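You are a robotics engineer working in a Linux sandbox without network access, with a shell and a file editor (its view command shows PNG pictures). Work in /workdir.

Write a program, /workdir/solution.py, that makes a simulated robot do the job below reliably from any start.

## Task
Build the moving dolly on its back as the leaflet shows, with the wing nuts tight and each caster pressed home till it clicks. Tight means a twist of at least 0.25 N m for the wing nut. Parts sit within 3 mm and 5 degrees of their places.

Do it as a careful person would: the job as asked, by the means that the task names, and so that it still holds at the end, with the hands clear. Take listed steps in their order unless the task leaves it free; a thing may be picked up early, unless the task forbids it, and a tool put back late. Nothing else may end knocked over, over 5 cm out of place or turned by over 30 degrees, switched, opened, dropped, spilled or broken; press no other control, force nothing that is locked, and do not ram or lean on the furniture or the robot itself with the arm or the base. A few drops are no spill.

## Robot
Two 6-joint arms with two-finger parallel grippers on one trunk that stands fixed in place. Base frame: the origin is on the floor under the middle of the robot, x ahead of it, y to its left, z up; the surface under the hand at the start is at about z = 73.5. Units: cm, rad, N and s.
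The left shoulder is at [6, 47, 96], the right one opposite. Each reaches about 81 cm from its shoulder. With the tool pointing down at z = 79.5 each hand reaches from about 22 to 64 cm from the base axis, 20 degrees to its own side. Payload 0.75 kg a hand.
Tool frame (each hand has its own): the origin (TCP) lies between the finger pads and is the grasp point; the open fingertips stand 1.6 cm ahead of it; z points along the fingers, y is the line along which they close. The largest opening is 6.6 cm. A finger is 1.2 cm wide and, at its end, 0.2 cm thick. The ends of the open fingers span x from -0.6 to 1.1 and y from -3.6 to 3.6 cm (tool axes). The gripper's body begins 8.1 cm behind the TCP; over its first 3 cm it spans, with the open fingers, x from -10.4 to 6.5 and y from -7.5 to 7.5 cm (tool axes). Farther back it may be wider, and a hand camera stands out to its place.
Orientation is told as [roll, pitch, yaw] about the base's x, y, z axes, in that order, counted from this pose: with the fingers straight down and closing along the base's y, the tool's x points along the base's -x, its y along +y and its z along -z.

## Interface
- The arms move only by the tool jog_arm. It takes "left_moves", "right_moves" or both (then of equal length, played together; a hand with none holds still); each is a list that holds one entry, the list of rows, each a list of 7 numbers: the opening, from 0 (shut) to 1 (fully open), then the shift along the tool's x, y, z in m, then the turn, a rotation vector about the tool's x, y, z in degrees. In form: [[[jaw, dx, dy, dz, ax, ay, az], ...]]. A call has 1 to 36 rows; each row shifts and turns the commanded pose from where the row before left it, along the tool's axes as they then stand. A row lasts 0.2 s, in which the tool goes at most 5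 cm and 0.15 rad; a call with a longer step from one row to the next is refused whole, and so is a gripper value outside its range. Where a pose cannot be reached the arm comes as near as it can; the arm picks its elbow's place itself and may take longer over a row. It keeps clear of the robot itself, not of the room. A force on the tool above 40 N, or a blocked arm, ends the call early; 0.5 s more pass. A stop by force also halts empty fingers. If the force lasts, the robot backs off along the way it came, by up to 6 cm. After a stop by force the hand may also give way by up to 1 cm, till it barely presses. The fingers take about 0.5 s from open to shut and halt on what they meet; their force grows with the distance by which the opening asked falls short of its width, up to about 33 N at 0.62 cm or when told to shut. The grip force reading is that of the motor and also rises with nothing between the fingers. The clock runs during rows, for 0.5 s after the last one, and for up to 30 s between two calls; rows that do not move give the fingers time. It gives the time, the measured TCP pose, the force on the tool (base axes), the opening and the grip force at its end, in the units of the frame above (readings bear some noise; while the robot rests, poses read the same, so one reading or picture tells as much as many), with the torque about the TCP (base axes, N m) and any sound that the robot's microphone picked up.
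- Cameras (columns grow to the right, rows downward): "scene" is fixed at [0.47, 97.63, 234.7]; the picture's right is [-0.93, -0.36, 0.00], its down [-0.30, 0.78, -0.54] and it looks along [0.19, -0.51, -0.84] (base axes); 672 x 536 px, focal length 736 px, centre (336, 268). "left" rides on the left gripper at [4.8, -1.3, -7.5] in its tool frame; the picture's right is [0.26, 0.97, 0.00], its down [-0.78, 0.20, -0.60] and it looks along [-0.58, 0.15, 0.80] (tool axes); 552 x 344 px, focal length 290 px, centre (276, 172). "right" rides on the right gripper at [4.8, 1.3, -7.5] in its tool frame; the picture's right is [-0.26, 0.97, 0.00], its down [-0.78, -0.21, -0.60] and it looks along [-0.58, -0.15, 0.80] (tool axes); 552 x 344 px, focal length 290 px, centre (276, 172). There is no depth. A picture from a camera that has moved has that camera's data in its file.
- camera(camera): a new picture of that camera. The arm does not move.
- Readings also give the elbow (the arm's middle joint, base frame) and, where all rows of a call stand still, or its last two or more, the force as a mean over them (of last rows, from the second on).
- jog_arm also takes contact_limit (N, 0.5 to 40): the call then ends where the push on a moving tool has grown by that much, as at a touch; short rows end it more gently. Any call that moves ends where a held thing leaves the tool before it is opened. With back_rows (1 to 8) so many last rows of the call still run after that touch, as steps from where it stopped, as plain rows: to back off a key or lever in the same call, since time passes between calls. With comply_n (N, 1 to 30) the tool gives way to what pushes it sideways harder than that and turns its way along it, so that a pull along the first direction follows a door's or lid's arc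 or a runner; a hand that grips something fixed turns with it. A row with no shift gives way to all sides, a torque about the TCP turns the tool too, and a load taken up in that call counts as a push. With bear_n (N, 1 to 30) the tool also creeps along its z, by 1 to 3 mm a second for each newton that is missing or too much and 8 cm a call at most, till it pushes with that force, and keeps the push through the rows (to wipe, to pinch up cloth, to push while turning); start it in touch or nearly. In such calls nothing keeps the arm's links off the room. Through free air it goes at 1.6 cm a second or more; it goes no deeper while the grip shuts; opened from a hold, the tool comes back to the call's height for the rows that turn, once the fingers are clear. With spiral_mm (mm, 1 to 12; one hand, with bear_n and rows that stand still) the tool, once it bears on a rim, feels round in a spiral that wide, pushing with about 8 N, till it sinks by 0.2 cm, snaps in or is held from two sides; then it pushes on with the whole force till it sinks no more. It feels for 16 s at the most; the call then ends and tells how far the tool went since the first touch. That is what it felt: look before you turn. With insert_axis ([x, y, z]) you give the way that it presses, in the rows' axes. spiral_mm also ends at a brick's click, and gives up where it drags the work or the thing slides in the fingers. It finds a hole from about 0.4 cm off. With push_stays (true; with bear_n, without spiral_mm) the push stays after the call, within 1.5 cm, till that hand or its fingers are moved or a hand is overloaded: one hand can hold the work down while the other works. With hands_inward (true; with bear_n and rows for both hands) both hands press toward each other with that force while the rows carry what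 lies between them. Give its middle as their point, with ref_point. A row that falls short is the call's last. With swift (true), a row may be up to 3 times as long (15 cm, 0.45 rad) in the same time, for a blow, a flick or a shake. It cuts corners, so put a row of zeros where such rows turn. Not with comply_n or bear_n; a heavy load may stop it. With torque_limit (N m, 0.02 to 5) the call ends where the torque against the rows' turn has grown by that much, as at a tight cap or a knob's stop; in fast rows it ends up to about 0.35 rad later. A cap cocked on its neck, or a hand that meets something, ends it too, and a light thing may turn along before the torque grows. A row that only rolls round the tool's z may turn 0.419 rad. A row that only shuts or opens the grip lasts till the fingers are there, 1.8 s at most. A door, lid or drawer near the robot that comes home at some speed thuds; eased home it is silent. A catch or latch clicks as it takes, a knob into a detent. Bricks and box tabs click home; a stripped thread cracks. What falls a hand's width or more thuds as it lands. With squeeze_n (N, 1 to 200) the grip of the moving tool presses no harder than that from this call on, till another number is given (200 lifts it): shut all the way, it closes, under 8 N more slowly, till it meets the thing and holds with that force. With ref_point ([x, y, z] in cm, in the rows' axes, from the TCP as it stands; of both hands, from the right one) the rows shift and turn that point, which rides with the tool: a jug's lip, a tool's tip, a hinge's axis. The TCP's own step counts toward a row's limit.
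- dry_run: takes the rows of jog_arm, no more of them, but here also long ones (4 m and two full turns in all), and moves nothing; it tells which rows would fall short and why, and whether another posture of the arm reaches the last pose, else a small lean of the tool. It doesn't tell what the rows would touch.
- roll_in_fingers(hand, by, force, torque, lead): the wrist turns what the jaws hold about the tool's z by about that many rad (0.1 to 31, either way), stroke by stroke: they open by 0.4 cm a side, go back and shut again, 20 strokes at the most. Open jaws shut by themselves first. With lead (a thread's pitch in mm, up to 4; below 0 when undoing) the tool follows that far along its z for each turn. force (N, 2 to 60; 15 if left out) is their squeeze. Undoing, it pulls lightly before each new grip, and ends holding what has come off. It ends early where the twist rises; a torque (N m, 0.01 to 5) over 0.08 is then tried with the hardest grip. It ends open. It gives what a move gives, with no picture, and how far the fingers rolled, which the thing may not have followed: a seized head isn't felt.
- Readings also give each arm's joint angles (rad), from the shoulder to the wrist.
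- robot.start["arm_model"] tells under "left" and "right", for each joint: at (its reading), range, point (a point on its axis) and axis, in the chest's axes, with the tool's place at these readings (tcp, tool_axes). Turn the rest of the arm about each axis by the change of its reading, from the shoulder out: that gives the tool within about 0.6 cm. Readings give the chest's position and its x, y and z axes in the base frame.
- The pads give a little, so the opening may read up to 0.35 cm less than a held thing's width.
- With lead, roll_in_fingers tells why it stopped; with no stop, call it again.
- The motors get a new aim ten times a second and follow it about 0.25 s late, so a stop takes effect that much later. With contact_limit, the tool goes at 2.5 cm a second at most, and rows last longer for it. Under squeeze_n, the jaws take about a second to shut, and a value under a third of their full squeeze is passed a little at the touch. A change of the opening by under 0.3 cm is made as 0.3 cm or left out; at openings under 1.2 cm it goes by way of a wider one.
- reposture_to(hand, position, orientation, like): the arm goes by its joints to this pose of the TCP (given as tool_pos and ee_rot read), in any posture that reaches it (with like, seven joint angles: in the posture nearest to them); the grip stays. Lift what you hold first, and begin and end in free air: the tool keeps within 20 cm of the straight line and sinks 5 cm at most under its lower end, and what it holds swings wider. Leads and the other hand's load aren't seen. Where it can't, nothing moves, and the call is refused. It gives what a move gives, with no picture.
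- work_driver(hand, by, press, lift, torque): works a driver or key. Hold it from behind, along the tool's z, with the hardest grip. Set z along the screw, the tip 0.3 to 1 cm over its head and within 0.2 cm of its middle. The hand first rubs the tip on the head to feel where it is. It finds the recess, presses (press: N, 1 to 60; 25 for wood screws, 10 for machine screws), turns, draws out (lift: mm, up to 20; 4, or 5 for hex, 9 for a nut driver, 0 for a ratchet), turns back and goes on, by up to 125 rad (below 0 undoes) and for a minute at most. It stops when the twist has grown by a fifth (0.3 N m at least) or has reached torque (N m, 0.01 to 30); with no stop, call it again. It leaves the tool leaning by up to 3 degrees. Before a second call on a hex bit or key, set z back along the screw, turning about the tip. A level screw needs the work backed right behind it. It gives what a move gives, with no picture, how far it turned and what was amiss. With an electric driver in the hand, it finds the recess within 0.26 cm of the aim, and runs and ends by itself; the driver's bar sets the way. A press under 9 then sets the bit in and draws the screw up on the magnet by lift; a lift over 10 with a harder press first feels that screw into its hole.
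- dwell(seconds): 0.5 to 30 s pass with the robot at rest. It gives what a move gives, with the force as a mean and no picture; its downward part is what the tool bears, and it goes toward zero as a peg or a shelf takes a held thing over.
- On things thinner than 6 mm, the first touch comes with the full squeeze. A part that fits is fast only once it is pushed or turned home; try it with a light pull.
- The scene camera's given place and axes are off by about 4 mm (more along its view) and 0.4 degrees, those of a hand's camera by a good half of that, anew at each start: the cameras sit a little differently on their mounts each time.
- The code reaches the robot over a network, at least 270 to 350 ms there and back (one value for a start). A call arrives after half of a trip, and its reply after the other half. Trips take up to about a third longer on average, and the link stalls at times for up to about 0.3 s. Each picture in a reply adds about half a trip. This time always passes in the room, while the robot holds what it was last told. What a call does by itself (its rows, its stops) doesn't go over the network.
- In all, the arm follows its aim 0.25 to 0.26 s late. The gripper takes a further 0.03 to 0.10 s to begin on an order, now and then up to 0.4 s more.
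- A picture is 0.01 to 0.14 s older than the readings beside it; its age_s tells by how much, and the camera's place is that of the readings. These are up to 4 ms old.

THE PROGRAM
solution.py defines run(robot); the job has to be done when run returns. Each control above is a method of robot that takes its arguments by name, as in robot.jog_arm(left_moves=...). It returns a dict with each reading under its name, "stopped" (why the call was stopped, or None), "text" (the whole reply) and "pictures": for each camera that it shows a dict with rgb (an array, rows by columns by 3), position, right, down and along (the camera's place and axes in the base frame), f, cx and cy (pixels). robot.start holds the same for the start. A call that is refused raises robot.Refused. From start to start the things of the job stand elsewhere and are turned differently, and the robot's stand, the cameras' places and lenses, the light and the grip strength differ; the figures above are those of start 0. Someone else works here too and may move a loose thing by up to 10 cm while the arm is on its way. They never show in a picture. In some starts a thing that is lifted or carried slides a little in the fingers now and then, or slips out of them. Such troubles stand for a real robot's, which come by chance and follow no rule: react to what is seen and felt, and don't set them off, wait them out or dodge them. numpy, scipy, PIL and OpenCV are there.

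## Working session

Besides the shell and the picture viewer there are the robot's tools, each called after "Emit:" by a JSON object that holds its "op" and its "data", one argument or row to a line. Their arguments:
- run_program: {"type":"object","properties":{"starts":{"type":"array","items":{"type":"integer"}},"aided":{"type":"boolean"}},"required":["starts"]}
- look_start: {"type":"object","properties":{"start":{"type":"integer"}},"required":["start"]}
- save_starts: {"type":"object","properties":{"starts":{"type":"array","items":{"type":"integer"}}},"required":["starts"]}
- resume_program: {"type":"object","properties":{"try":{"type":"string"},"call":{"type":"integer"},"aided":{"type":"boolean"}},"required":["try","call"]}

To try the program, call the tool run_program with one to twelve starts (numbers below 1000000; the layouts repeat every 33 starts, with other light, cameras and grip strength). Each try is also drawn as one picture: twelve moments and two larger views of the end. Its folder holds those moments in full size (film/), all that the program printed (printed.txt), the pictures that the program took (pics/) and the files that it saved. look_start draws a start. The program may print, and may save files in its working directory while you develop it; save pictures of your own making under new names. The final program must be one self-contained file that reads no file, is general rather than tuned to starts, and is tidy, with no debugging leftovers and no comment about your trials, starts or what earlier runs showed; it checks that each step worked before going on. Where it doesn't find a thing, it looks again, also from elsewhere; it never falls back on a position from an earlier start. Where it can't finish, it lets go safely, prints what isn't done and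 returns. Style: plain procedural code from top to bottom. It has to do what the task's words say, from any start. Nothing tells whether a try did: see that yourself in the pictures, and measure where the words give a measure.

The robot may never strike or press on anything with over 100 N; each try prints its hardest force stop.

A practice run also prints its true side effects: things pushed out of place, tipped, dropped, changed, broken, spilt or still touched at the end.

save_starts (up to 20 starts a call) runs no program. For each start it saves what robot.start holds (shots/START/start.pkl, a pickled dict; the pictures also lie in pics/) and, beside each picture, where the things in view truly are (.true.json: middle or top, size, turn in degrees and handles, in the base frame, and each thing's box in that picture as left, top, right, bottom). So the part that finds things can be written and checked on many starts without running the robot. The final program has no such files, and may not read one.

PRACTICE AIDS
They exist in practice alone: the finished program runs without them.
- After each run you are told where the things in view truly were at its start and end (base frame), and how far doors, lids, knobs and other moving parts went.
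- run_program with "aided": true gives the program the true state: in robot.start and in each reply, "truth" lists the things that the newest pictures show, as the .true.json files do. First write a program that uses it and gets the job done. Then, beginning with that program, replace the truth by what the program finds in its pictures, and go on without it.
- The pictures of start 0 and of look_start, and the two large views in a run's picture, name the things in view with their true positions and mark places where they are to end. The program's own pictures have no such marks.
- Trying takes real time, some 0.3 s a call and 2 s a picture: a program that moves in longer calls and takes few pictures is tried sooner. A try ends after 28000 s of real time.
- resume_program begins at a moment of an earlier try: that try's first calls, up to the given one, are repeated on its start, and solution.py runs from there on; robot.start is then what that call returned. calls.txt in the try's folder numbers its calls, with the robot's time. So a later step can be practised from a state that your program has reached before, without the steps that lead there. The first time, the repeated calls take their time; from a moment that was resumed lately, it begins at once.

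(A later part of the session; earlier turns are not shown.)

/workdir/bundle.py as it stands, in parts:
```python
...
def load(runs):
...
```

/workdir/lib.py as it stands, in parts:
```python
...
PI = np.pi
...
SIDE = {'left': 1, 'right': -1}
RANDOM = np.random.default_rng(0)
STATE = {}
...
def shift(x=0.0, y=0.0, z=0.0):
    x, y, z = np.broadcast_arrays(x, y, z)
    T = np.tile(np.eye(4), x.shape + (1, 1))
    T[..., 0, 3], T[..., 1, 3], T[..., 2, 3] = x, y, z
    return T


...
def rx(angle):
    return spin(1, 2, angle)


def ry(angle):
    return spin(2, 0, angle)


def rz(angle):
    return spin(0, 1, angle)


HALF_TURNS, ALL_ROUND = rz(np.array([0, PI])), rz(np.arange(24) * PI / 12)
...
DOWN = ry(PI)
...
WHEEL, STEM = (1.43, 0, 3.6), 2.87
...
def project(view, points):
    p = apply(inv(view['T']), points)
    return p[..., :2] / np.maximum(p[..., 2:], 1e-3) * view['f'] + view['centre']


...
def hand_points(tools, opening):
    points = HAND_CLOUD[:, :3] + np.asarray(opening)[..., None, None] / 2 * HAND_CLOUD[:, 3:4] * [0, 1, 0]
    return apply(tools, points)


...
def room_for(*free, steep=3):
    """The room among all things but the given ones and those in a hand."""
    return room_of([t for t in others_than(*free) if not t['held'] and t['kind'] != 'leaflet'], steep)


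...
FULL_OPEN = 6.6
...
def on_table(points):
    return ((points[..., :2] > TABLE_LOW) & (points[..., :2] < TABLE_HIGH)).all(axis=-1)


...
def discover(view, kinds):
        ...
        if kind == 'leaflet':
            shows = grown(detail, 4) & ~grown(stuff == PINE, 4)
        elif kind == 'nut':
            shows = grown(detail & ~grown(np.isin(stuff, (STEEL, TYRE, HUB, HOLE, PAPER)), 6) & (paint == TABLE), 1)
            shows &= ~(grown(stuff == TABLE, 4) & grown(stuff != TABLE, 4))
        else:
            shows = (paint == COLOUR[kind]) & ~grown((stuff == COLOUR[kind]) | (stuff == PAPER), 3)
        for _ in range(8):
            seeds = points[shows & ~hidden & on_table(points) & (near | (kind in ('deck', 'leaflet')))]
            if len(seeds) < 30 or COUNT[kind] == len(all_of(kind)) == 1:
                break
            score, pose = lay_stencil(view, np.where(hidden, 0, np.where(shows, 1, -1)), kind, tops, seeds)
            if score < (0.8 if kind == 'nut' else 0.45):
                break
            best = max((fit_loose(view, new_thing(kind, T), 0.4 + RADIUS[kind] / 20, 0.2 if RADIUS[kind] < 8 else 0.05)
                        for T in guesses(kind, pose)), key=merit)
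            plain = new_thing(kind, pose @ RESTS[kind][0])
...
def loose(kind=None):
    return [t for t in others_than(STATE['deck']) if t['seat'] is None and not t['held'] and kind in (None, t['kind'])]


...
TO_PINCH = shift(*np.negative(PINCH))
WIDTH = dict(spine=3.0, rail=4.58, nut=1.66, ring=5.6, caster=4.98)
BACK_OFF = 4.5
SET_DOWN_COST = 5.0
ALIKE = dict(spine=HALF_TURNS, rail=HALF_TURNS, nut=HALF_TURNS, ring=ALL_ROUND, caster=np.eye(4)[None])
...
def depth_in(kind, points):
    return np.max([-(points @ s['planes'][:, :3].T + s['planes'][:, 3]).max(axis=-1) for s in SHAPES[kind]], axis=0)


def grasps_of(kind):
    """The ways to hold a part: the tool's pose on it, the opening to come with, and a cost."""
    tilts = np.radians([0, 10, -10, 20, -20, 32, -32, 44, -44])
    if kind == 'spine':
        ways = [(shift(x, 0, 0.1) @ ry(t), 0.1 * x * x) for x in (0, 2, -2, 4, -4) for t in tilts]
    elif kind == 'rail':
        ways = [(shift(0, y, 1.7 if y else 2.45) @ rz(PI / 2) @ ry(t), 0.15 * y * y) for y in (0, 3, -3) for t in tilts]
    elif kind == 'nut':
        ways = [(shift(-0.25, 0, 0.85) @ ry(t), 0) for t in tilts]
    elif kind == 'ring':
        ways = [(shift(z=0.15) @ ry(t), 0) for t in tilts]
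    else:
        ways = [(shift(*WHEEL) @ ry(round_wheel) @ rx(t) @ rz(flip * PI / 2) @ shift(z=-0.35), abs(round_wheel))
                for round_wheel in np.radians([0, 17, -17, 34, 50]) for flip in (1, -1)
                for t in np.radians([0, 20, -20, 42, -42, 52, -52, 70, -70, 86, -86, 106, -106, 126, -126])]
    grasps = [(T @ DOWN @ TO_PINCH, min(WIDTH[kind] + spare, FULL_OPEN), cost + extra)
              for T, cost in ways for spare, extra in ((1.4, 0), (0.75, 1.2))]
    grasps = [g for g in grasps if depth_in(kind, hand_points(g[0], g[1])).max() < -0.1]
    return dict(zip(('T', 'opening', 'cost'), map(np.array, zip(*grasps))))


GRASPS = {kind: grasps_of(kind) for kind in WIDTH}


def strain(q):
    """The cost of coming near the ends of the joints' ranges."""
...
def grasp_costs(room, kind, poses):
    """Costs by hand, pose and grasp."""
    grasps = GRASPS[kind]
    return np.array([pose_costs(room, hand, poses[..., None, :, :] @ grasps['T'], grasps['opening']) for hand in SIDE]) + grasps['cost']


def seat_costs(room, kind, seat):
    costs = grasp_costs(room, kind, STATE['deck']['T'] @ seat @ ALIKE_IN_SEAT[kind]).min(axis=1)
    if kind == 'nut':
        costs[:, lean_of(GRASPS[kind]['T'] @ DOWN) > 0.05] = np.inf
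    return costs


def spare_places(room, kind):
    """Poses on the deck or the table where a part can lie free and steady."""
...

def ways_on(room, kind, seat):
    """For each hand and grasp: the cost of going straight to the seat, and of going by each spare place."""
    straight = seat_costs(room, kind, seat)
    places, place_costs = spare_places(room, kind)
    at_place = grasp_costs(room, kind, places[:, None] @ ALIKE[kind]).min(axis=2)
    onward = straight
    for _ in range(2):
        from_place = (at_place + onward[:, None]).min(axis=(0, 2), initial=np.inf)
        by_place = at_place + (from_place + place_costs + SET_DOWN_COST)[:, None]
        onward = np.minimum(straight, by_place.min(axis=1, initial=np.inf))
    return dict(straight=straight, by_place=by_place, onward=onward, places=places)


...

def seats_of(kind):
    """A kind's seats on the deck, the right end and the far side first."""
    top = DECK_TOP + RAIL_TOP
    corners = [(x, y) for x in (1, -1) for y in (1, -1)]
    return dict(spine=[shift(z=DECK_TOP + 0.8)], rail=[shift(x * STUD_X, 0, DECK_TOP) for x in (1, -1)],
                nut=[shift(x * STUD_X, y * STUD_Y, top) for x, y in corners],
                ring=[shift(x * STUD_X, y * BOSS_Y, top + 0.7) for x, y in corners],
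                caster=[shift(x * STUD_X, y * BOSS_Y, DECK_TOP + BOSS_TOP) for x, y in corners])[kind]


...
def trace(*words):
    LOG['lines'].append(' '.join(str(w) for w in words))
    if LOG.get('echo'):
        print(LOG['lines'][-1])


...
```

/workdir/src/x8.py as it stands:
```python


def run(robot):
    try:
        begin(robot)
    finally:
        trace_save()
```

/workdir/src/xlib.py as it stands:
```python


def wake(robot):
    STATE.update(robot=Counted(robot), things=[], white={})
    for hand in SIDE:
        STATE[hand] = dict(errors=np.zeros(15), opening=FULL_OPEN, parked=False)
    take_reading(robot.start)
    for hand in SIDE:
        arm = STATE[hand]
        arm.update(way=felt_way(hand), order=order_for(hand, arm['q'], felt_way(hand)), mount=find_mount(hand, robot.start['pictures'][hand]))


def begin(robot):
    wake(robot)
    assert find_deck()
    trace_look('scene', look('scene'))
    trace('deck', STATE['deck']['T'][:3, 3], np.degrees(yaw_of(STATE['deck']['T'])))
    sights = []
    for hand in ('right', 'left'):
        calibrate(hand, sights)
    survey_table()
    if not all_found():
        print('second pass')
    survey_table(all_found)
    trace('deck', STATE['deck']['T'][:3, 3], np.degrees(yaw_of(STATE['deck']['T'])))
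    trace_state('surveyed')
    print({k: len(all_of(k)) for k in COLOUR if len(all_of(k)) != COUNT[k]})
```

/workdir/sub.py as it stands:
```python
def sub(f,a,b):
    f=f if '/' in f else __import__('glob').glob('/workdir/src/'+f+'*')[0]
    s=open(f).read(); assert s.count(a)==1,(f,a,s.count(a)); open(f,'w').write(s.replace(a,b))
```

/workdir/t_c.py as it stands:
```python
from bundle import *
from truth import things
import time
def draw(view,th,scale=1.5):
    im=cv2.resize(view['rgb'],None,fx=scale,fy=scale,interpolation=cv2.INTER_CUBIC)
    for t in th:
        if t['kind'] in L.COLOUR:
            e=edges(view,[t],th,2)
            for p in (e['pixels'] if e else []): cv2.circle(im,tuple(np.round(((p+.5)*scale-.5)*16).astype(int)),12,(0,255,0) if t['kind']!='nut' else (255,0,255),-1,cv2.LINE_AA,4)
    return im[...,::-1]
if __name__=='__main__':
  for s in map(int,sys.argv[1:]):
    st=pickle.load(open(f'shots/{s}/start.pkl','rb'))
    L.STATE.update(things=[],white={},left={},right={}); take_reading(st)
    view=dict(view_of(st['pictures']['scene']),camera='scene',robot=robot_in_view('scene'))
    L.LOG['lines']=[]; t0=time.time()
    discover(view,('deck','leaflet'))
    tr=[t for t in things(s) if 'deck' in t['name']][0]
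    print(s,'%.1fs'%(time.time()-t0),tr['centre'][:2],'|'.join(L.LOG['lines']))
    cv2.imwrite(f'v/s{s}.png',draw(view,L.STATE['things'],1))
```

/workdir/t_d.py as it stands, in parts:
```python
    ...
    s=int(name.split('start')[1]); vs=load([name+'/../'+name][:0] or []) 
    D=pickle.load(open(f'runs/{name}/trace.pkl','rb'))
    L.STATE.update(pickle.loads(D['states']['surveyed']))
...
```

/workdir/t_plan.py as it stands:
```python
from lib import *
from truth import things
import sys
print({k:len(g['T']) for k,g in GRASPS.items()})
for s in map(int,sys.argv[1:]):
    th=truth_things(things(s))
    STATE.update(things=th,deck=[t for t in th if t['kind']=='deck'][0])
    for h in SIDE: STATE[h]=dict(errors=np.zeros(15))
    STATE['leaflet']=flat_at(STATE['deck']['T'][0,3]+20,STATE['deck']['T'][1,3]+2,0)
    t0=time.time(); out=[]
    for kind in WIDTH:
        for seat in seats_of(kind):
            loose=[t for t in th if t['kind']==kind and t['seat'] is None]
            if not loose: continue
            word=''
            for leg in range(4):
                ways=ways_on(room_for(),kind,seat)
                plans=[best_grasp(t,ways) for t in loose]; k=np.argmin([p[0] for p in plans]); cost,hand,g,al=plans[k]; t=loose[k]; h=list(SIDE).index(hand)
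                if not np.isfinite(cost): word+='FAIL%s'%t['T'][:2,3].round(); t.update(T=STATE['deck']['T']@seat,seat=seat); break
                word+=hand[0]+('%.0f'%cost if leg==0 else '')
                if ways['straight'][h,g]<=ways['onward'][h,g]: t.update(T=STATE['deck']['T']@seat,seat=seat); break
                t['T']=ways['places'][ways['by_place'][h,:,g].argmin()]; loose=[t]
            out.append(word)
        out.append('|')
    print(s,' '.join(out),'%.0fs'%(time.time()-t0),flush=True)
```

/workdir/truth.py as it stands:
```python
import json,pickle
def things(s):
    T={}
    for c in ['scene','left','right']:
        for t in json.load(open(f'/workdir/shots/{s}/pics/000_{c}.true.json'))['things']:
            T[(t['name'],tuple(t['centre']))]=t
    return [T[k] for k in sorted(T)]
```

Emit:
{"op": "run_program", "data": {
  "starts": [3,6,15,17,20,24,25,28,32,12],
  "aided": true
}}

```text
start 3: the program ran to its end; ended at 244 s after 84 calls; force stops 0; side effects: none; picture: runs/019_start3/film.png
truly, at the start (base frame, cm): dolly deck middle [47.0, 3.0, 76.1], turned -90.0 degrees; dolly spine middle [28.0, 5.4, 74.3], turned -85.0 degrees; dolly rail middle [47.2, 30.4, 75.7], turned 98.0 degrees; dolly rail middle [53.8, 50.1, 75.7], turned -132.0 degrees; bumper ring middle [60.9, -49.6, 74.2], turned -67.0 degrees; bumper ring middle [42.9, -28.9, 74.2], turned -96.0 degrees; bumper ring middle [51.8, -29.2, 74.2], turned -90.0 degrees; bumper ring middle [63.2, -24.6, 74.2], turned -29.0 degrees; wing nut middle [28.8, -22.1, 74.7], turned 13.0 degrees; stem caster middle [29.9, -47.4, 75.1], turned 169.0 degrees; stem caster middle [41.2, -44.4, 75.2], turned -129.0 degrees; wing nut middle [54.2, -48.0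, 74.7], turned -93.0 degrees; stem caster middle [52.6, -20.5, 75.1], turned 27.0 degrees; wing nut middle [72.3, -33.9, 74.7], turned 62.0 degrees; stem caster middle [58.6, -37.0, 78.6], turned 90.0 degrees; caster stand middle [47.5, -38.0, 75.2], turned -90.0 degrees
truly, at the end (base frame, cm): dolly deck middle [47.0, 3.0, 76.1], turned -90.0 degrees; dolly spine middle [28.0, 5.4, 74.3], turned -85.0 degrees; dolly rail middle [47.2, 30.4, 75.7], turned 98.0 degrees; dolly rail middle [53.8, 50.1, 75.7], turned -132.0 degrees; bumper ring middle [60.9, -49.6, 74.2], turned -67.0 degrees; bumper ring middle [42.9, -28.9, 74.2], turned -96.0 degrees; bumper ring middle [51.8, -29.2, 74.2], turned -90.0 degrees; bumper ring middle [63.2, -24.6, 74.2], turned -29.0 degrees; wing nut middle [28.8, -22.1, 74.7], turned 13.0 degrees; stem caster middle [29.9, -47.4, 75.1], turned 169.0 degrees; wing nut middle [36.2, -26.4, 74.7], turned -129.0 degrees; stem caster middle [41.2, -44.4, 75.2], turned -129.0 degrees; wing nut middle [54.2, -48.0, 74.7], turned -93.0 degrees; stem caster middle [52.6, -20.5, 75.1], turned 27.0 degrees; wing nut middle [72.3, -33.9, 74.7], turned 62.0 degrees; stem caster middle [58.6, -37.0, 78.6], turned 90.0 degrees
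{}

start 6: the program ran to its end; ended at 235 s after 88 calls; force stops 0; side effects: none; picture: runs/019_start6/film.png
truly, at the start (base frame, cm): dolly deck middle [42.9, 10.5, 76.1], turned -81.0 degrees; dolly spine middle [22.5, 11.0, 74.3], turned -93.0 degrees; dolly rail middle [40.1, 39.0, 75.7], turned -87.0 degrees; dolly rail middle [50.3, 53.3, 75.7], turned -68.0 degrees; bumper ring middle [27.6, -23.0, 74.2], turned -109.0 degrees; bumper ring middle [37.0, -21.5, 74.2], turned -96.0 degrees; bumper ring middle [59.8, -22.8, 74.2], turned 178.0 degrees; bumper ring middle [45.2, -16.1, 74.2], turned 0.0 degrees; wing nut middle [23.1, -11.9, 74.7], turned -30.0 degrees; stem caster middle [28.5, -37.1, 75.2], turned 70.0 degrees; wing nut middle [34.9, -14.0, 74.7], turned 155.0 degrees; stem caster middle [57.0, -41.6, 75.1], turned 83.0 degrees; wing nut middle [67.2, -33.2, 74.7], turned -105.0 degrees; stem caster middle [42.7, -43.1, 75.1], turned -17.0 degrees; wing nut middle [55.3, -16.1, 74.7], turned -59.0 degrees; stem caster middle [51.0, -30.6, 78.6], turned 90.0 degrees
truly, at the end (base frame, cm): dolly deck middle [42.9, 10.5, 76.1], turned -81.0 degrees; dolly spine middle [22.5, 11.0, 74.3], turned -93.0 degrees; dolly rail middle [40.1, 39.0, 75.7], turned -87.0 degrees; dolly rail middle [50.3, 53.3, 75.7], turned -68.0 degrees; bumper ring middle [27.6, -23.0, 74.2], turned -109.0 degrees; bumper ring middle [37.0, -21.5, 74.2], turned -96.0 degrees; bumper ring middle [59.8, -22.8, 74.2], turned 178.0 degrees; bumper ring middle [45.2, -16.1, 74.2], turned 0.0 degrees; stem caster middle [28.5, -37.1, 75.2], turned 70.0 degrees; wing nut middle [34.9, -14.0, 74.7], turned 155.0 degrees; stem caster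 middle [57.0, -41.6, 75.1], turned 83.0 degrees; wing nut middle [67.2, -33.2, 74.7], turned -105.0 degrees; stem caster middle [42.7, -43.1, 75.1], turned -17.0 degrees; wing nut middle [55.3, -16.1, 74.7], turned -59.0 degrees; stem caster middle [51.0, -30.6, 78.6], turned 90.0 degrees; caster stand middle [39.9, -31.7, 75.2], turned -90.0 degrees
{}

start 15: the program ran to its end; ended at 214 s after 74 calls; force stops 0; side effects: none; picture: runs/019_start15/film.png
truly, at the start (base frame, cm): dolly deck middle [44.1, -6.0, 76.1], turned -86.0 degrees; dolly spine middle [23.9, -5.8, 74.3], turned -83.0 degrees; dolly rail middle [45.7, 22.6, 75.7], turned 72.0 degrees; dolly rail middle [44.3, 40.1, 75.7], turned 77.0 degrees; bumper ring middle [39.3, -39.9, 74.2], turned 19.0 degrees; bumper ring middle [70.7, -42.1, 74.2], turned 118.0 degrees; bumper ring middle [47.0, -31.3, 74.2], turned -42.0 degrees; bumper ring middle [56.2, -38.8, 74.2], turned -6.0 degrees; wing nut middle [61.6, -55.1, 74.7], turned 80.0 degrees; stem caster middle [33.9, -51.7, 77.6], turned 76.0 degrees; wing nut middle [40.1, -29.5, 74.7], turned -87.0 degrees; stem caster middle [24.1, -55.2, 75.1], turned 17.0 degrees; stem caster middle [36.9, -59.2, 75.1], turned 77.0 degrees; wing nut middle [63.1, -37.1, 74.7], turned 177.0 degrees; stem caster middle [32.4, -30.8, 75.1], turned -100.0 degrees; caster stand middle [42.5, -48.0, 75.2], turned -90.0 degrees
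truly, at the end (base frame, cm): dolly deck middle [44.1, -6.0, 76.1], turned -86.0 degrees; dolly spine middle [23.9, -5.8, 74.3], turned -83.0 degrees; dolly rail middle [45.7, 22.6, 75.7], turned 72.0 degrees; dolly rail middle [44.3, 40.1, 75.7], turned 77.0 degrees; bumper ring middle [39.3, -39.9, 74.2], turned 19.0 degrees; bumper ring middle [70.7, -42.1, 74.2], turned 118.0 degrees; bumper ring middle [47.0, -31.3, 74.2], turned -42.0 degrees; bumper ring middle [56.2, -38.8, 74.2], turned -6.0 degrees; wing nut middle [61.6, -55.1, 74.7], turned 80.0 degrees; stem caster middle [33.9, -51.7, 77.6], turned 76.0 degrees; wing nut middle [40.1, -29.5, 74.7], turned -87.0 degrees; stem caster middle [24.1, -55.2, 75.1], turned 17.0 degrees; wing nut middle [25.9, -35.2, 74.7], turned 119.0 degrees; stem caster middle [36.9, -59.2, 75.1], turned 77.0 degrees; wing nut middle [63.1, -37.1, 74.7], turned 177.0 degrees; stem caster middle [32.4, -30.8, 75.1], turned -100.0 degrees
{}

start 17: the program ran to its end; ended at 238 s after 87 calls; force stops 0; side effects: none; picture: runs/019_start17/film.png
truly, at the start (base frame, cm): dolly deck middle [36.1, -0.3, 76.1], turned -91.0 degrees; dolly spine middle [18.4, 1.7, 74.3], turned -90.0 degrees; dolly rail middle [39.2, 26.4, 75.7], turned 96.0 degrees; dolly rail middle [31.2, 37.9, 75.7], turned -76.0 degrees; bumper ring middle [21.0, -33.4, 74.2], turned -73.0 degrees; bumper ring middle [29.2, -33.8, 74.2], turned -101.0 degrees; bumper ring middle [44.9, -33.8, 74.2], turned -89.0 degrees; bumper ring middle [67.1, -36.1, 74.2], turned -48.0 degrees; wing nut middle [25.0, -26.2, 74.7], turned 4.0 degrees; stem caster middle [26.4, -42.0, 78.6], turned 90.0 degrees; wing nut middle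 [32.6, -25.1, 74.7], turned -78.0 degrees; stem caster middle [34.8, -51.5, 75.1], turned -17.0 degrees; stem caster middle [23.9, -53.2, 75.1], turned 180.0 degrees; wing nut middle [55.3, -30.5, 74.7], turned 55.0 degrees; stem caster middle [46.0, -55.2, 75.1], turned 175.0 degrees; caster stand middle [37.5, -43.0, 75.2], turned -90.0 degrees
truly, at the end (base frame, cm): dolly deck middle [36.1, -0.3, 76.1], turned -91.0 degrees; dolly spine middle [18.4, 1.7, 74.3], turned -90.0 degrees; dolly rail middle [39.2, 26.4, 75.7], turned 96.0 degrees; dolly rail middle [31.2, 37.9, 75.7], turned -76.0 degrees; bumper ring middle [21.0, -33.4, 74.2], turned -73.0 degrees; bumper ring middle [29.2, -33.8, 74.2], turned -101.0 degrees; bumper ring middle [44.9, -33.8, 74.2], turned -89.0 degrees; bumper ring middle [67.1, -36.1, 74.2], turned -48.0 degrees; wing nut middle [25.0, -26.2, 74.7], turned 4.0 degrees; stem caster middle [26.4, -42.0, 78.6], turned 90.0 degrees; wing nut middle [32.6, -25.1, 74.7], turned -78.0 degrees; stem caster middle [34.8, -51.5, 75.1], turned -17.0 degrees; wing nut middle [48.9, -25.2, 74.7], turned -74.0 degrees; stem caster middle [23.9, -53.2, 75.1], turned 180.0 degrees; wing nut middle [55.3, -30.5, 74.7], turned 55.0 degrees; stem caster middle [46.0, -55.2, 75.1], turned 175.0 degrees
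second pass
{}

start 20: the program ran to its end; ended at 211 s after 74 calls; force stops 0; side effects: none; picture: runs/019_start20/film.png
truly, at the start (base frame, cm): dolly deck middle [42.6, 0.7, 76.1], turned -84.0 degrees; dolly spine middle [21.7, 2.2, 74.3], turned -90.0 degrees; dolly rail middle [42.0, 25.0, 75.7], turned -90.0 degrees; dolly rail middle [42.0, 46.0, 75.7], turned -4.0 degrees; bumper ring middle [47.2, -55.1, 74.2], turned -43.0 degrees; bumper ring middle [27.5, -31.0, 74.2], turned 94.0 degrees; bumper ring middle [70.4, -27.8, 74.2], turned -86.0 degrees; bumper ring middle [56.7, -28.7, 74.2], turned -64.0 degrees; wing nut middle [44.9, -25.6, 74.7], turned 134.0 degrees; stem caster middle [25.7, -41.3, 75.2], turned 165.0 degrees; wing nut middle [23.5, -52.7, 74.7], turned -175.0 degrees; stem caster middle [27.0, -25.5, 75.6], turned -29.0 degrees; wing nut middle [65.5, -35.7, 74.7], turned 59.0 degrees; stem caster middle [64.6, -51.1, 75.1], turned -102.0 degrees; wing nut middle [37.6, -23.9, 74.7], turned -47.0 degrees; stem caster middle [53.6, -42.0, 78.6], turned 90.0 degrees
truly, at the end (base frame, cm): dolly deck middle [42.6, 0.7, 76.1], turned -84.0 degrees; dolly spine middle [21.7, 2.2, 74.3], turned -90.0 degrees; dolly rail middle [42.0, 25.0, 75.7], turned -90.0 degrees; dolly rail middle [42.0, 46.0, 75.7], turned -4.0 degrees; bumper ring middle [47.2, -55.1, 74.2], turned -43.0 degrees; bumper ring middle [27.5, -31.0, 74.2], turned 94.0 degrees; bumper ring middle [70.4, -27.8, 74.2], turned -86.0 degrees; bumper ring middle [56.7, -28.7, 74.2], turned -64.0 degrees; wing nut middle [44.9, -25.6, 74.7], turned 134.0 degrees; stem caster middle [25.7, -41.3, 75.2], turned 165.0 degrees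; wing nut middle [23.5, -52.7, 74.7], turned -175.0 degrees; stem caster middle [27.0, -25.5, 75.6], turned -29.0 degrees; wing nut middle [65.5, -35.7, 74.7], turned 59.0 degrees; stem caster middle [64.6, -51.1, 75.1], turned -102.0 degrees; wing nut middle [37.6, -23.9, 74.7], turned -47.0 degrees; stem caster middle [53.6, -42.0, 78.6], turned 90.0 degrees
{}

start 24: the program ran to its end; ended at 249 s after 85 calls; force stops 0; side effects: none; picture: runs/019_start24/film.png
truly, at the start (base frame, cm): dolly deck middle [37.9, -0.8, 76.1], turned -84.0 degrees; dolly spine middle [19.0, 0.2, 74.3], turned -91.0 degrees; dolly rail middle [32.1, 26.4, 75.7], turned 90.0 degrees; dolly rail middle [37.6, 39.9, 75.7], turned -63.0 degrees; bumper ring middle [27.5, -33.8, 74.2], turned -85.0 degrees; bumper ring middle [64.3, -37.7, 74.2], turned 151.0 degrees; bumper ring middle [35.6, -33.4, 74.2], turned -84.0 degrees; bumper ring middle [50.4, -34.2, 74.2], turned -90.0 degrees; wing nut middle [19.7, -29.0, 74.7], turned -87.0 degrees; stem caster middle [47.8, -52.2, 75.1], turned -170.0 degrees; wing nut middle [38.4, -24.7, 74.7], turned 10.0 degrees; stem caster middle [26.7, -52.9, 75.1], turned 72.0 degrees; wing nut middle [54.4, -27.1, 74.7], turned 8.0 degrees; stem caster middle [42.6, -37.5, 75.2], turned -121.0 degrees; wing nut middle [46.0, -24.6, 74.7], turned -89.0 degrees; stem caster middle [69.7, -27.5, 75.1], turned 79.0 degrees
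truly, at the end (base frame, cm): dolly deck middle [37.9, -0.8, 76.1], turned -84.0 degrees; dolly spine middle [19.0, 0.2, 74.3], turned -91.0 degrees; dolly rail middle [32.1, 26.4, 75.7], turned 90.0 degrees; dolly rail middle [37.6, 39.9, 75.7], turned -63.0 degrees; bumper ring middle [27.5, -33.8, 74.2], turned -85.0 degrees; bumper ring middle [64.3, -37.7, 74.2], turned 151.0 degrees; bumper ring middle [35.6, -33.4, 74.2], turned -84.0 degrees; bumper ring middle [50.4, -34.2, 74.2], turned -90.0 degrees; wing nut middle [19.7, -29.0, 74.7], turned -87.0 degrees; stem caster middle [47.8, -52.2, 75.1], turned -170.0 degrees; wing nut middle [38.4, -24.7, 74.7], turned 10.0 degrees; stem caster middle [26.7, -52.9, 75.1], turned 72.0 degrees; wing nut middle [54.4, -27.1, 74.7], turned 8.0 degrees; stem caster middle [42.6, -37.5, 75.2], turned -121.0 degrees; wing nut middle [46.0, -24.6, 74.7], turned -89.0 degrees; stem caster middle [69.7, -27.5, 75.1], turned 79.0 degrees
second pass
{}

start 25: the program ran to its end; ended at 207 s after 76 calls; force stops 0; side effects: none; picture: runs/019_start25/film.png
truly, at the start (base frame, cm): dolly deck middle [40.8, 4.9, 76.1], turned -88.0 degrees; dolly spine middle [22.0, -2.1, 74.3], turned -90.0 degrees; dolly rail middle [39.0, 29.3, 75.7], turned -87.0 degrees; dolly rail middle [34.6, 46.0, 75.7], turned 59.0 degrees; bumper ring middle [23.8, -28.9, 74.2], turned -120.0 degrees; bumper ring middle [53.0, -20.6, 74.2], turned 89.0 degrees; bumper ring middle [42.5, -49.4, 74.2], turned -75.0 degrees; bumper ring middle [53.9, -28.4, 74.2], turned -89.0 degrees; wing nut middle [63.7, -23.9, 74.7], turned 105.0 degrees; stem caster middle [31.4, -37.0, 78.6], turned 90.0 degrees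; wing nut middle [71.7, -34.8, 74.7], turned -71.0 degrees; stem caster middle [25.6, -42.5, 75.1], turned -35.0 degrees; wing nut middle [32.6, -20.2, 74.7], turned 179.0 degrees; stem caster middle [31.0, -49.2, 75.1], turned 85.0 degrees; wing nut middle [63.1, -37.0, 74.7], turned 104.0 degrees; stem caster middle [42.2, -34.0, 77.5], turned -118.0 degrees
truly, at the end (base frame, cm): dolly deck middle [40.8, 4.9, 76.1], turned -88.0 degrees; dolly spine middle [22.0, -2.1, 74.3], turned -90.0 degrees; dolly rail middle [39.0, 29.3, 75.7], turned -87.0 degrees; dolly rail middle [34.6, 46.0, 75.7], turned 59.0 degrees; bumper ring middle [23.8, -28.9, 74.2], turned -120.0 degrees; bumper ring middle [53.0, -20.6, 74.2], turned 89.0 degrees; bumper ring middle [42.5, -49.4, 74.2], turned -75.0 degrees; bumper ring middle [53.9, -28.4, 74.2], turned -89.0 degrees; wing nut middle [63.7, -23.9, 74.7], turned 105.0 degrees; stem caster middle [31.4, -37.0, 78.6], turned 90.0 degrees; wing nut middle [71.7, -34.8, 74.7], turned -71.0 degrees; stem caster middle [25.6, -42.5, 75.1], turned -35.0 degrees; wing nut middle [32.6, -20.2, 74.7], turned 179.0 degrees; stem caster middle [31.0, -49.2, 75.1], turned 85.0 degrees; wing nut middle [63.1, -37.0, 74.7], turned 104.0 degrees; stem caster middle [42.2, -34.0, 77.5], turned -118.0 degrees
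{}

start 28: the program ran to its end; ended at 217 s after 76 calls; force stops 0; side effects: none; picture: runs/019_start28/film.png
truly, at the start (base frame, cm): dolly deck middle [43.9, 15.4, 76.1], turned -96.0 degrees; dolly spine middle [25.9, 18.5, 74.3], turned -90.0 degrees; dolly rail middle [42.1, 40.1, 75.7], turned -92.0 degrees; dolly rail middle [53.1, 59.0, 75.7], turned -52.0 degrees; bumper ring middle [24.3, -10.1, 74.2], turned -57.0 degrees; bumper ring middle [37.8, -19.9, 74.2], turned -93.0 degrees; bumper ring middle [45.6, -20.1, 74.2], turned -87.0 degrees; bumper ring middle [54.5, -17.9, 74.2], turned -93.0 degrees; wing nut middle [63.5, -22.8, 74.7], turned 44.0 degrees; stem caster middle [31.4, -27.0, 78.6], turned 90.0 degrees; wing nut middle [47.0, -37.0, 74.7], turned -21.0 degrees; stem caster middle [56.0, -39.5, 75.1], turned -96.0 degrees; wing nut middle [34.8, -37.5, 74.7], turned 165.0 degrees; stem caster middle [42.4, -11.5, 75.1], turned -53.0 degrees; wing nut middle [70.2, -22.3, 74.7], turned -153.0 degrees; stem caster middle [64.8, -13.4, 75.1], turned 56.0 degrees
truly, at the end (base frame, cm): dolly deck middle [43.9, 15.4, 76.1], turned -96.0 degrees; dolly spine middle [25.9, 18.5, 74.3], turned -90.0 degrees; dolly rail middle [42.1, 40.1, 75.7], turned -92.0 degrees; dolly rail middle [53.1, 59.0, 75.7], turned -52.0 degrees; bumper ring middle [24.3, -10.1, 74.2], turned -57.0 degrees; bumper ring middle [45.6, -20.1, 74.2], turned -87.0 degrees; bumper ring middle [54.5, -17.9, 74.2], turned -93.0 degrees; wing nut middle [63.5, -22.8, 74.7], turned 44.0 degrees; wing nut middle [47.0, -37.0, 74.7], turned -21.0 degrees; stem caster middle [56.0, -39.5, 75.1], turned -96.0 degrees; wing nut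 middle [34.8, -37.5, 74.7], turned 165.0 degrees; stem caster middle [42.4, -11.5, 75.1], turned -53.0 degrees; wing nut middle [70.2, -22.3, 74.7], turned -153.0 degrees; stem caster middle [64.8, -13.4, 75.1], turned 56.0 degrees; caster stand middle [42.5, -28.0, 75.2], turned -90.0 degrees; leaflet middle [72.5, 14.7, 86.8], turned -87.0 degrees
{}

start 32: the program ran to its end; ended at 243 s after 78 calls; force stops 0; side effects: none; picture: runs/019_start32/film.png
truly, at the start (base frame, cm): dolly deck middle [48.9, 8.1, 76.1], turned -90.0 degrees; dolly spine middle [29.6, 11.8, 74.3], turned -100.0 degrees; dolly rail middle [57.0, 35.4, 75.7], turned 91.0 degrees; dolly rail middle [48.7, 54.7, 75.7], turned 128.0 degrees; bumper ring middle [59.1, -41.8, 74.2], turned 3.0 degrees; bumper ring middle [35.9, -25.1, 74.2], turned -94.0 degrees; bumper ring middle [45.8, -23.1, 74.2], turned -145.0 degrees; bumper ring middle [67.8, -23.3, 74.2], turned 76.0 degrees; wing nut middle [30.9, -38.7, 74.7], turned 122.0 degrees; stem caster middle [43.4, -44.8, 75.1], turned -75.0 degrees; wing nut middle [57.1, -18.0, 74.7], turned -8.0 degrees; stem caster middle [45.1, -32.2, 78.6], turned 89.0 degrees; wing nut middle [30.0, -17.3, 74.7], turned 66.0 degrees; stem caster middle [51.7, -35.9, 78.6], turned 110.0 degrees; wing nut middle [60.8, -25.2, 74.7], turned 81.0 degrees; stem caster middle [65.4, -34.5, 75.2], turned 131.0 degrees
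truly, at the end (base frame, cm): dolly deck middle [48.9, 8.1, 76.1], turned -90.0 degrees; dolly spine middle [29.6, 11.8, 74.3], turned -100.0 degrees; dolly rail middle [57.0, 35.4, 75.7], turned 91.0 degrees; dolly rail middle [48.7, 54.7, 75.7], turned 128.0 degrees; bumper ring middle [59.1, -41.8, 74.2], turned 3.0 degrees; bumper ring middle [45.8, -23.1, 74.2], turned -145.0 degrees; bumper ring middle [67.8, -23.3, 74.2], turned 76.0 degrees; wing nut middle [30.9, -38.7, 74.7], turned 122.0 degrees; stem caster middle [43.4, -44.8, 75.1], turned -75.0 degrees; wing nut middle [57.1, -18.0, 74.7], turned -8.0 degrees; stem caster middle [45.1, -32.2, 78.6], turned 89.0 degrees; stem caster middle [51.7, -35.9, 78.6], turned 110.0 degrees; wing nut middle [60.8, -25.2, 74.7], turned 81.0 degrees; stem caster middle [65.4, -34.5, 75.2], turned 131.0 degrees; leaflet middle [75.5, 6.1, 86.8], turned -93.0 degrees; caster stand middle [48.8, -33.2, 75.2], turned -91.0 degrees
{'leaflet': 0}

start 12: the program ran to its end; ended at 211 s after 76 calls; force stops 0; side effects: none; picture: runs/019_start12/film.png
truly, at the start (base frame, cm): dolly deck middle [47.5, 4.7, 76.1], turned -85.0 degrees; dolly spine middle [29.7, 5.8, 74.3], turned -92.0 degrees; dolly rail middle [45.4, 34.5, 75.7], turned -84.0 degrees; dolly rail middle [46.4, 44.4, 75.7], turned 84.0 degrees; bumper ring middle [32.9, -30.0, 74.2], turned -95.0 degrees; bumper ring middle [41.5, -30.5, 74.2], turned -94.0 degrees; bumper ring middle [56.6, -29.2, 74.2], turned 180.0 degrees; bumper ring middle [73.2, -36.8, 74.2], turned 93.0 degrees; wing nut middle [26.4, -18.8, 74.7], turned -98.0 degrees; stem caster middle [53.6, -46.8, 75.1], turned 80.0 degrees; wing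 nut middle [66.0, -29.1, 74.7], turned 41.0 degrees; stem caster middle [35.7, -48.2, 75.1], turned -87.0 degrees; wing nut middle [55.7, -20.5, 74.7], turned -37.0 degrees; stem caster middle [42.1, -21.2, 75.1], turned -5.0 degrees; wing nut middle [73.7, -29.1, 74.7], turned 58.0 degrees; stem caster middle [50.4, -28.5, 75.1], turned -83.0 degrees
truly, at the end (base frame, cm): dolly deck middle [47.5, 4.7, 76.1], turned -85.0 degrees; dolly spine middle [29.7, 5.8, 74.3], turned -92.0 degrees; dolly rail middle [45.4, 34.5, 75.7], turned -84.0 degrees; dolly rail middle [46.4, 44.4, 75.7], turned 84.0 degrees; bumper ring middle [32.9, -30.0, 74.2], turned -95.0 degrees; bumper ring middle [41.5, -30.5, 74.2], turned -94.0 degrees; bumper ring middle [56.6, -29.2, 74.2], turned 180.0 degrees; bumper ring middle [73.2, -36.8, 74.2], turned 93.0 degrees; wing nut middle [26.4, -18.8, 74.7], turned -98.0 degrees; stem caster middle [53.6, -46.8, 75.1], turned 80.0 degrees; wing nut middle [66.0, -29.1, 74.7], turned 41.0 degrees; stem caster middle [35.7, -48.2, 75.1], turned -87.0 degrees; wing nut middle [55.7, -20.5, 74.7], turned -37.0 degrees; stem caster middle [42.1, -21.2, 75.1], turned -5.0 degrees; wing nut middle [73.7, -29.1, 74.7], turned 58.0 degrees; stem caster middle [50.4, -28.5, 75.1], turned -83.0 degrees
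{}
```

```bash
cd /workdir && python3 - <<'E'
from sub import sub
sub('p6b',"seeds = points[shows & ~hidden & on_table(points) & (near | (kind in ('deck', 'leaflet')))]","seeds = points[shows & ~hidden & on_table(points - [20 * (kind == 'leaflet'), 0, 0]) & (near | (kind in ('deck', 'leaflet')))]")
s=open('src/p7_plans.py').read()
a=s.index('def grasps_of'); b=s.index('GRASPS = ')
s=s[:a]+'''def grasps_of(kind):
    """The ways to hold a part: the tool's pose on it, the width held, the opening to come with, and a cost."""
    tilts = np.radians([0, 10, -10, 20, -20, 32, -32, 44, -44])
    steep = np.radians([0, 20, -20, 42, -42, 52, -52, 70, -70, 86, -86, 106, -106, 126, -126])
    if kind == 'spine':
        ways = [(shift(x, 0, z) @ ry(t), 3.0, 0.1 * x * x + z) for x in (0, 2, -2, 4, -4) for z in (0.1, 0.45) for t in tilts]
    elif kind == 'rail':
        ways = [(shift(0, y, 1.7 if y else 2.45) @ rz(PI / 2) @ ry(t), 4.58, 0.15 * y * y) for y in (0, 3, -3) for t in tilts]
    elif kind == 'nut':
        ways = [(rz(turn) @ shift(-0.25, 0, 0.85) @ ry(t), 1.66, 2 * abs(turn)) for turn in (0, 0.35, -0.35) for t in tilts]
        ways += [(shift(z=1.6) @ rz(PI / 2) @ ry(t), 4.22, 1.5) for t in np.r_[tilts, steep[7:]]]
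    elif kind == 'ring':
        ways = [(shift(z=0.15) @ ry(t), 5.6, 0) for t in tilts]
    else:
        ways = [(shift(*WHEEL) @ ry(round_wheel) @ rx(t) @ rz(flip * PI / 2) @ shift(z=-0.35), 4.98, abs(round_wheel))
                for round_wheel in np.radians([0, 17, -17, 34, 50, -30]) for flip in (1, -1) for t in steep]
        ways += [(shift(*WHEEL) @ ry(t) @ shift(z=1.55) @ flip, 1.94, 2.5) for t in steep for flip in HALF_TURNS]
    grasps = [(T @ DOWN @ TO_PINCH, width, min(width + spare, FULL_OPEN), cost + extra)
              for T, width, cost in ways for spare, extra in ((1.4, 0), (0.75, 1.2))]
    grasps = [g for g in grasps if depth_in(kind, hand_points(g[0], g[2])).max() < -0.1 and
              depth_in(kind, hand_points(g[0], g[1] + 0.2)).max() < 0.03]
    return dict(zip(('T', 'width', 'opening', 'cost'), map(np.array, zip(*grasps))))


'''+s[b:]
s=s.replace("GRASPS = {kind: grasps_of(kind) for kind in WIDTH}","GRASPS = {kind: grasps_of(kind) for kind in STEPS}")
s=s.replace("WIDTH = dict(spine=3.0, rail=4.58, nut=1.66, ring=5.6, caster=4.98)\n","STEPS = ('spine', 'rail', 'nut', 'ring', 'caster')\n")
a=s.index('def ways_on'); b=s.index('def seats_of')
s=s[:a]+'''def by_places(room, kind, straight):
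    """Spare places, and for each hand, place and grasp the cost of setting a part down there and going on to its seat."""
    places, place_costs = spare_places(room, kind)
    at_place = grasp_costs(room, kind, places[:, None] @ ALIKE[kind]).min(axis=2)
    onward = straight
    for _ in range(2):
        from_place = (at_place + onward[:, None]).min(axis=(0, 2), initial=np.inf)
        costs = at_place + (from_place + place_costs + SET_DOWN_COST)[:, None]
        onward = np.minimum(straight, costs.min(axis=1, initial=np.inf))
    return places, costs


def best_move(things, seat, whim=0.0):
    """The cheapest way to begin bringing one of the things to the seat; whim varies the choice after a failure."""
    kind = things[0]['kind']
    room = room_for(*things) if len(things) == 1 else room_for()
    picks = np.array([grasp_costs(room_for(t), kind, t['T'] @ ALIKE[kind]) for t in things])
    picks += whim * RANDOM.random(picks.shape)
    onward = straight = seat_costs(room, kind, seat)
    if (picks + straight[:, None]).min() > picks.min() + SET_DOWN_COST + 1.5:
        places, via = by_places(room, kind, straight)
        onward = np.minimum(straight, via.min(axis=1, initial=np.inf))
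    costs = picks + onward[:, None]
    t, h, alike, g = np.unravel_index(costs.argmin(), costs.shape)
    return dict(cost=costs.min(), thing=things[t], hand=list(SIDE)[h], grasp=ALIKE[kind][alike] @ GRASPS[kind]['T'][g],
                width=GRASPS[kind]['width'][g], opening=GRASPS[kind]['opening'][g],
                place=places[via[h, :, g].argmin()] if onward[h, g] < straight[h, g] else None)


'''+s[b:]
open('src/p7_plans.py','w').write(s)
open('t_plan.py','w').write('''from lib import *
import sys,glob
def state_of(s):
    f=sorted(glob.glob(f'runs/0[1-9][0-9]_start{s}/trace.pkl'))
    for f in f[::-1]:
        st=pickle.load(open(f,'rb'))['states'] or {}
        if 'surveyed' in st and not f.startswith('runs/018'): return pickle.loads(st['surveyed'])
    return pickle.load(open(f'v/state{s}.pkl','rb'))
if __name__=='__main__':
  for s in map(int,sys.argv[1:]):
    STATE.update(state_of(s))
    t0=time.time(); out=[]
    for kind in STEPS:
        for seat in seats_of(kind):
            things=loose(kind); word=''
            for leg in range(4):
                m=best_move(things,seat); t=m['thing']
                if not np.isfinite(m['cost']):
                    word+='FAIL%s'%('seat' if np.isinf(seat_costs(room_for(),kind,seat).min()) else t['T'][:2,3].round()); t.update(T=STATE['deck']['T']@seat,seat=seat); break
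                word+=m['hand'][0]+('%.0f'%m['cost'] if leg==0 else '')+('*' if kind in('nut','caster') and m['width'] in (4.22,1.94) else '')
                if m['place'] is None: t.update(T=STATE['deck']['T']@seat,seat=seat); break
                t['T']=m['place']; things=[t]
            out.append(word)
        out.append('|')
    print(s,' '.join(out),'%.0fs'%(time.time()-t0),flush=True)
''')
E
python3 build.py src/xlib.py src/x8.py; python3 -c "
from lib import *
print({k:(len(g['T']),dict(zip(*np.unique(g['width'],return_counts=True)))) for k,g in GRASPS.items()})"; export OMP_NUM_THREADS=1; (python3 t_plan.py 0 7 10 19 3 6 15 & python3 t_plan.py 17 20 24 25 28 32 12; wait)
```

```text
{'spine': (180, {np.float64(3.0): np.int64(180)}), 'rail': (54, {np.float64(4.58): np.int64(54)}), 'nut': (73, {np.float64(1.66): np.int64(39), np.float64(4.22): np.int64(34)}), 'ring': (18, {np.float64(5.6): np.int64(18)}), 'caster': (383, {np.float64(1.94): np.int64(51), np.float64(4.98): np.int64(332)})}
17 FAIL[19.  1.] | l6r l1 | r0 r1 r6l r7l | r0 r1 r8l r4 | r1 r7 r17l r21l | 18s
20 FAIL[22.  2.] | l6r l1 | r0 r1 r8l r8l | r1 r1 r7l r5 | r0 r18r r25l r18r | 19s
24 FAIL[19.  0.] | l6r l1 | r0 r1 r7l FAIL[18. 28.] | r0 r1 r7l r3 | r10 r10 r20l FAIL[ 68. -28.] | 16s
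25 FAIL[22. -2.] | l6r l1 | r1 r1 r10*l r11*l | r1 r0 r6l r7l | r1 r3 r22rl r20r | 18s
28 FAIL[25. 19.] | l1 l1 | FAILseat r1 r8l r8l | r2 r0 l2 r7l | r1 r13 r28rl FAIL[ 62. -13.] | 16s
32 l1 | l6r l0 | FAILseat r1 r7l r7l | r2 r0 r7l r10l | r1 r0 r18l FAIL[ 64. -37.] | 14s
12 l1 | l6r l0 | r2 r2 r8l r14l | r2 r1 r7l r10l | r16r r16r r19l r17r | 22sTraceback (most recent call last):
  File "/workdir/t_plan.py", line 15, in <module>
    things=loose(kind); word=''
  File "/workdir/lib.py", line 1125, in loose
    return [t for t in others_than(STATE['deck']) if t['seat'] is None and not t['held'] and kind in (None, t['kind'])]
                       ~~~~~~~~~~~^^^^^^^^^^^^^^^
  File "/workdir/lib.py", line 315, in others_than
    return without(STATE['things'], *gone)
  File "/workdir/lib.py", line 311, in without
    return [t for t in things if not any(t['name'] is g['name'] for g in gone)]
                                     ~~~^^^^^^^^^^^^^^^^^^^^^^^^^^^^^^^^^^^^^^
  File "/workdir/lib.py", line 311, in <genexpr>
    return [t for t in things if not any(t['name'] is g['name'] for g in gone)]
                                         ~^^^^^^^^
KeyError: 'name'
```

```bash
cd /workdir && (python3 t_d.py 018_start0 > /dev/null & python3 t_d.py 018_start19 >/dev/null; wait); grep -n "take_in\|nut \[ *\(1[6-9]\|20\)\|FORGET" runs/019_start24/trace.txt | grep -B1 "nut\|FORGET" | grep -v "^--" | cut -c1-120; for s in 3 6 15 17 20 25 28 32 12; do grep -H "FORGET" runs/019_start$s/trace.txt | cut -c6-90; done; export OMP_NUM_THREADS=1; (python3 t_plan.py 0 7 10 19 & python3 t_plan.py 3 6 15; wait)
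```

```text
79:view 18 take_in 
85:found nut [17.66 27.57 73.5 ] score 1.02 match 0.79 seen 50 doubt 0.14 lean 0
103:view 20 take_in 
106:refit nut [17.25 27.62 73.51] by 0.41 share 0.50 match 0.27 seen 18 doubt 0.20 lean 0
214:view 36 take_in 
217:refit nut [17.14 27.14 73.52] by 0.68 share 0.44 match 0.20 seen 19 doubt 0.17 lean 0
019_start6/trace.txt:FORGET spine [23.9  27.69 74.31]
019_start20/trace.txt:FORGET nut [ 28.21 -23.87  76.08]
019_start20/trace.txt:FORGET ring [ 27.43 -31.23  74.2 ]
3 l1 | l6r l0 | r1 r1 r6l FAIL[ 73. -34.] | r1 r0 r6l r8l | r1 r11 r19l FAIL[ 43. -44.] | 16s
0 FAIL[22.  0.] | l6r l1 | r0 r1 r9l r14*l | r1 r1 r7l r4 | r0 r20l r23l FAIL[ 31. -56.] | 19s
6 FAIL[23. 11.] | l6r l1 | FAILseat r2 r7l r10*l | r3 r0 r7l r7l | r2 r8 r19l FAIL[ 27. -38.] | 19s
7 FAIL[19.  6.] | l6r l0 | r0 r0 r6l r8l | r0 r1 r7l r5 | r0 r3 r12l r19r | 17s
10 FAIL[23.  4.] | l6r l1 | r1 r1 r7l r7l | r1 r0 r7l r7 | r0 r1 r19l r22r | 16s
15 FAIL[24. -6.] | l6r l0 | r1 r1 r7l r9l | r0 r1 r7l r2 | r1 r17r r19l r9 | 19s
19 l1 | l6 l0 | FAILseat r1 r6l r7l | r3 r0 r7l r7l | r2 r15r r22l FAIL[ 73. -35.] | 17s
```

```bash
cd /workdir && cat > t_g.py <<'E'
from bundle import *
name=sys.argv[1]; P=np.array([float(a) for a in sys.argv[2:5]])
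D=pickle.load(open(f'runs/{name}/trace.pkl','rb')); ims=[]
for v in D['views']:
    if v['tag'] not in ('take_in',): continue
    view=v['view']; u=project(view,P)
    if 0<u[0]<552 and 0<u[1]<344:
        rgb=cv2.imdecode(v['png'],1); im=cv2.copyMakeBorder(rgb,50,50,50,50,0); u=u.astype(int)
        im=cv2.resize(im[u[1]:u[1]+100,u[0]:u[0]+100],None,fx=2.4,fy=2.4,interpolation=cv2.INTER_CUBIC)[...,::-1].copy()
        cv2.putText(im,str(v['n']),(3,16),0,.6,(0,255,255),2); ims.append(im)
ims=ims[:12]; ims+=[ims[0]*0]*(-len(ims)%6)
cv2.imwrite('v/m.png',np.vstack([np.hstack(ims[k:k+6]) for k in range(0,len(ims),6)]))
E
python3 t_g.py 019_start24 19 -29.5 74.5; cp v/m.png v/m1.png; python3 t_g.py 019_start24 17.6 27.5 74.5; python3 -c "
import cv2,numpy as np
cv2.imwrite('v/m.png',np.vstack([cv2.imread('v/m1.png'),cv2.imread('v/m.png')[:240]]))"
```

```text
(no output)
```

View /workdir/v/m.png

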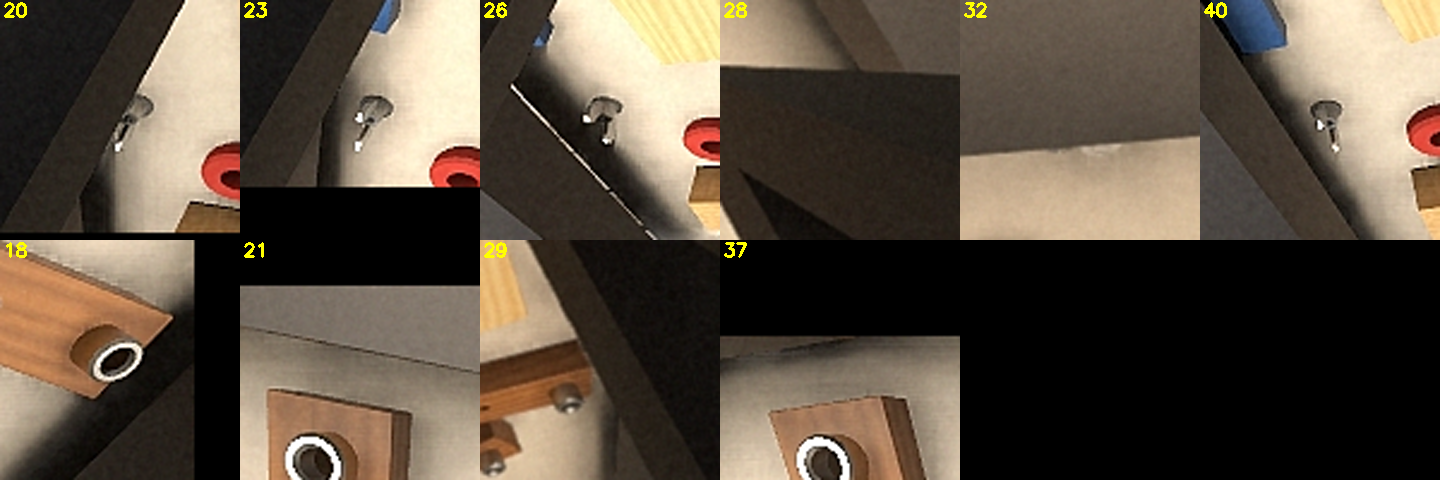

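```bash
cd /workdir && cat > t_h.py <<'E'
from bundle import *
rows=[]
for name,ns in (('019_start24',(23,26,40)),('019_start17',(25,26,27))):
    D=pickle.load(open(f'runs/{name}/trace.pkl','rb')); L.STATE.update(pickle.loads(D['states']['surveyed']))
    for v in D['views']:
        if v['n'] not in ns: continue
        rgb=cv2.imdecode(v['png'],1); view=dict(v['view'],rgb=rgb,image=cv2.GaussianBlur(rgb.astype(np.float32),(0,0),0.6))
        logs=np.log(view['image']+20).mean(2)
        g=cv2.morphologyEx(cv2.GaussianBlur(np.log(view['image']+8).mean(2),(0,0),.8),cv2.MORPH_GRADIENT,np.ones((3,3)))>0.11
        d=abs(cv2.GaussianBlur(logs,(0,0),.6)-cv2.GaussianBlur(logs,(0,0),1.6))>0.022
        rows.append(np.hstack([rgb[...,::-1],np.dstack([g*255]*3),np.dstack([d*255]*3)]).astype(np.uint8))
cv2.imwrite('v/m.png',cv2.resize(np.vstack(rows[:4]),None,fx=.8,fy=.8,interpolation=cv2.INTER_AREA))
E
python3 t_h.py
```

```text
(no output)
```

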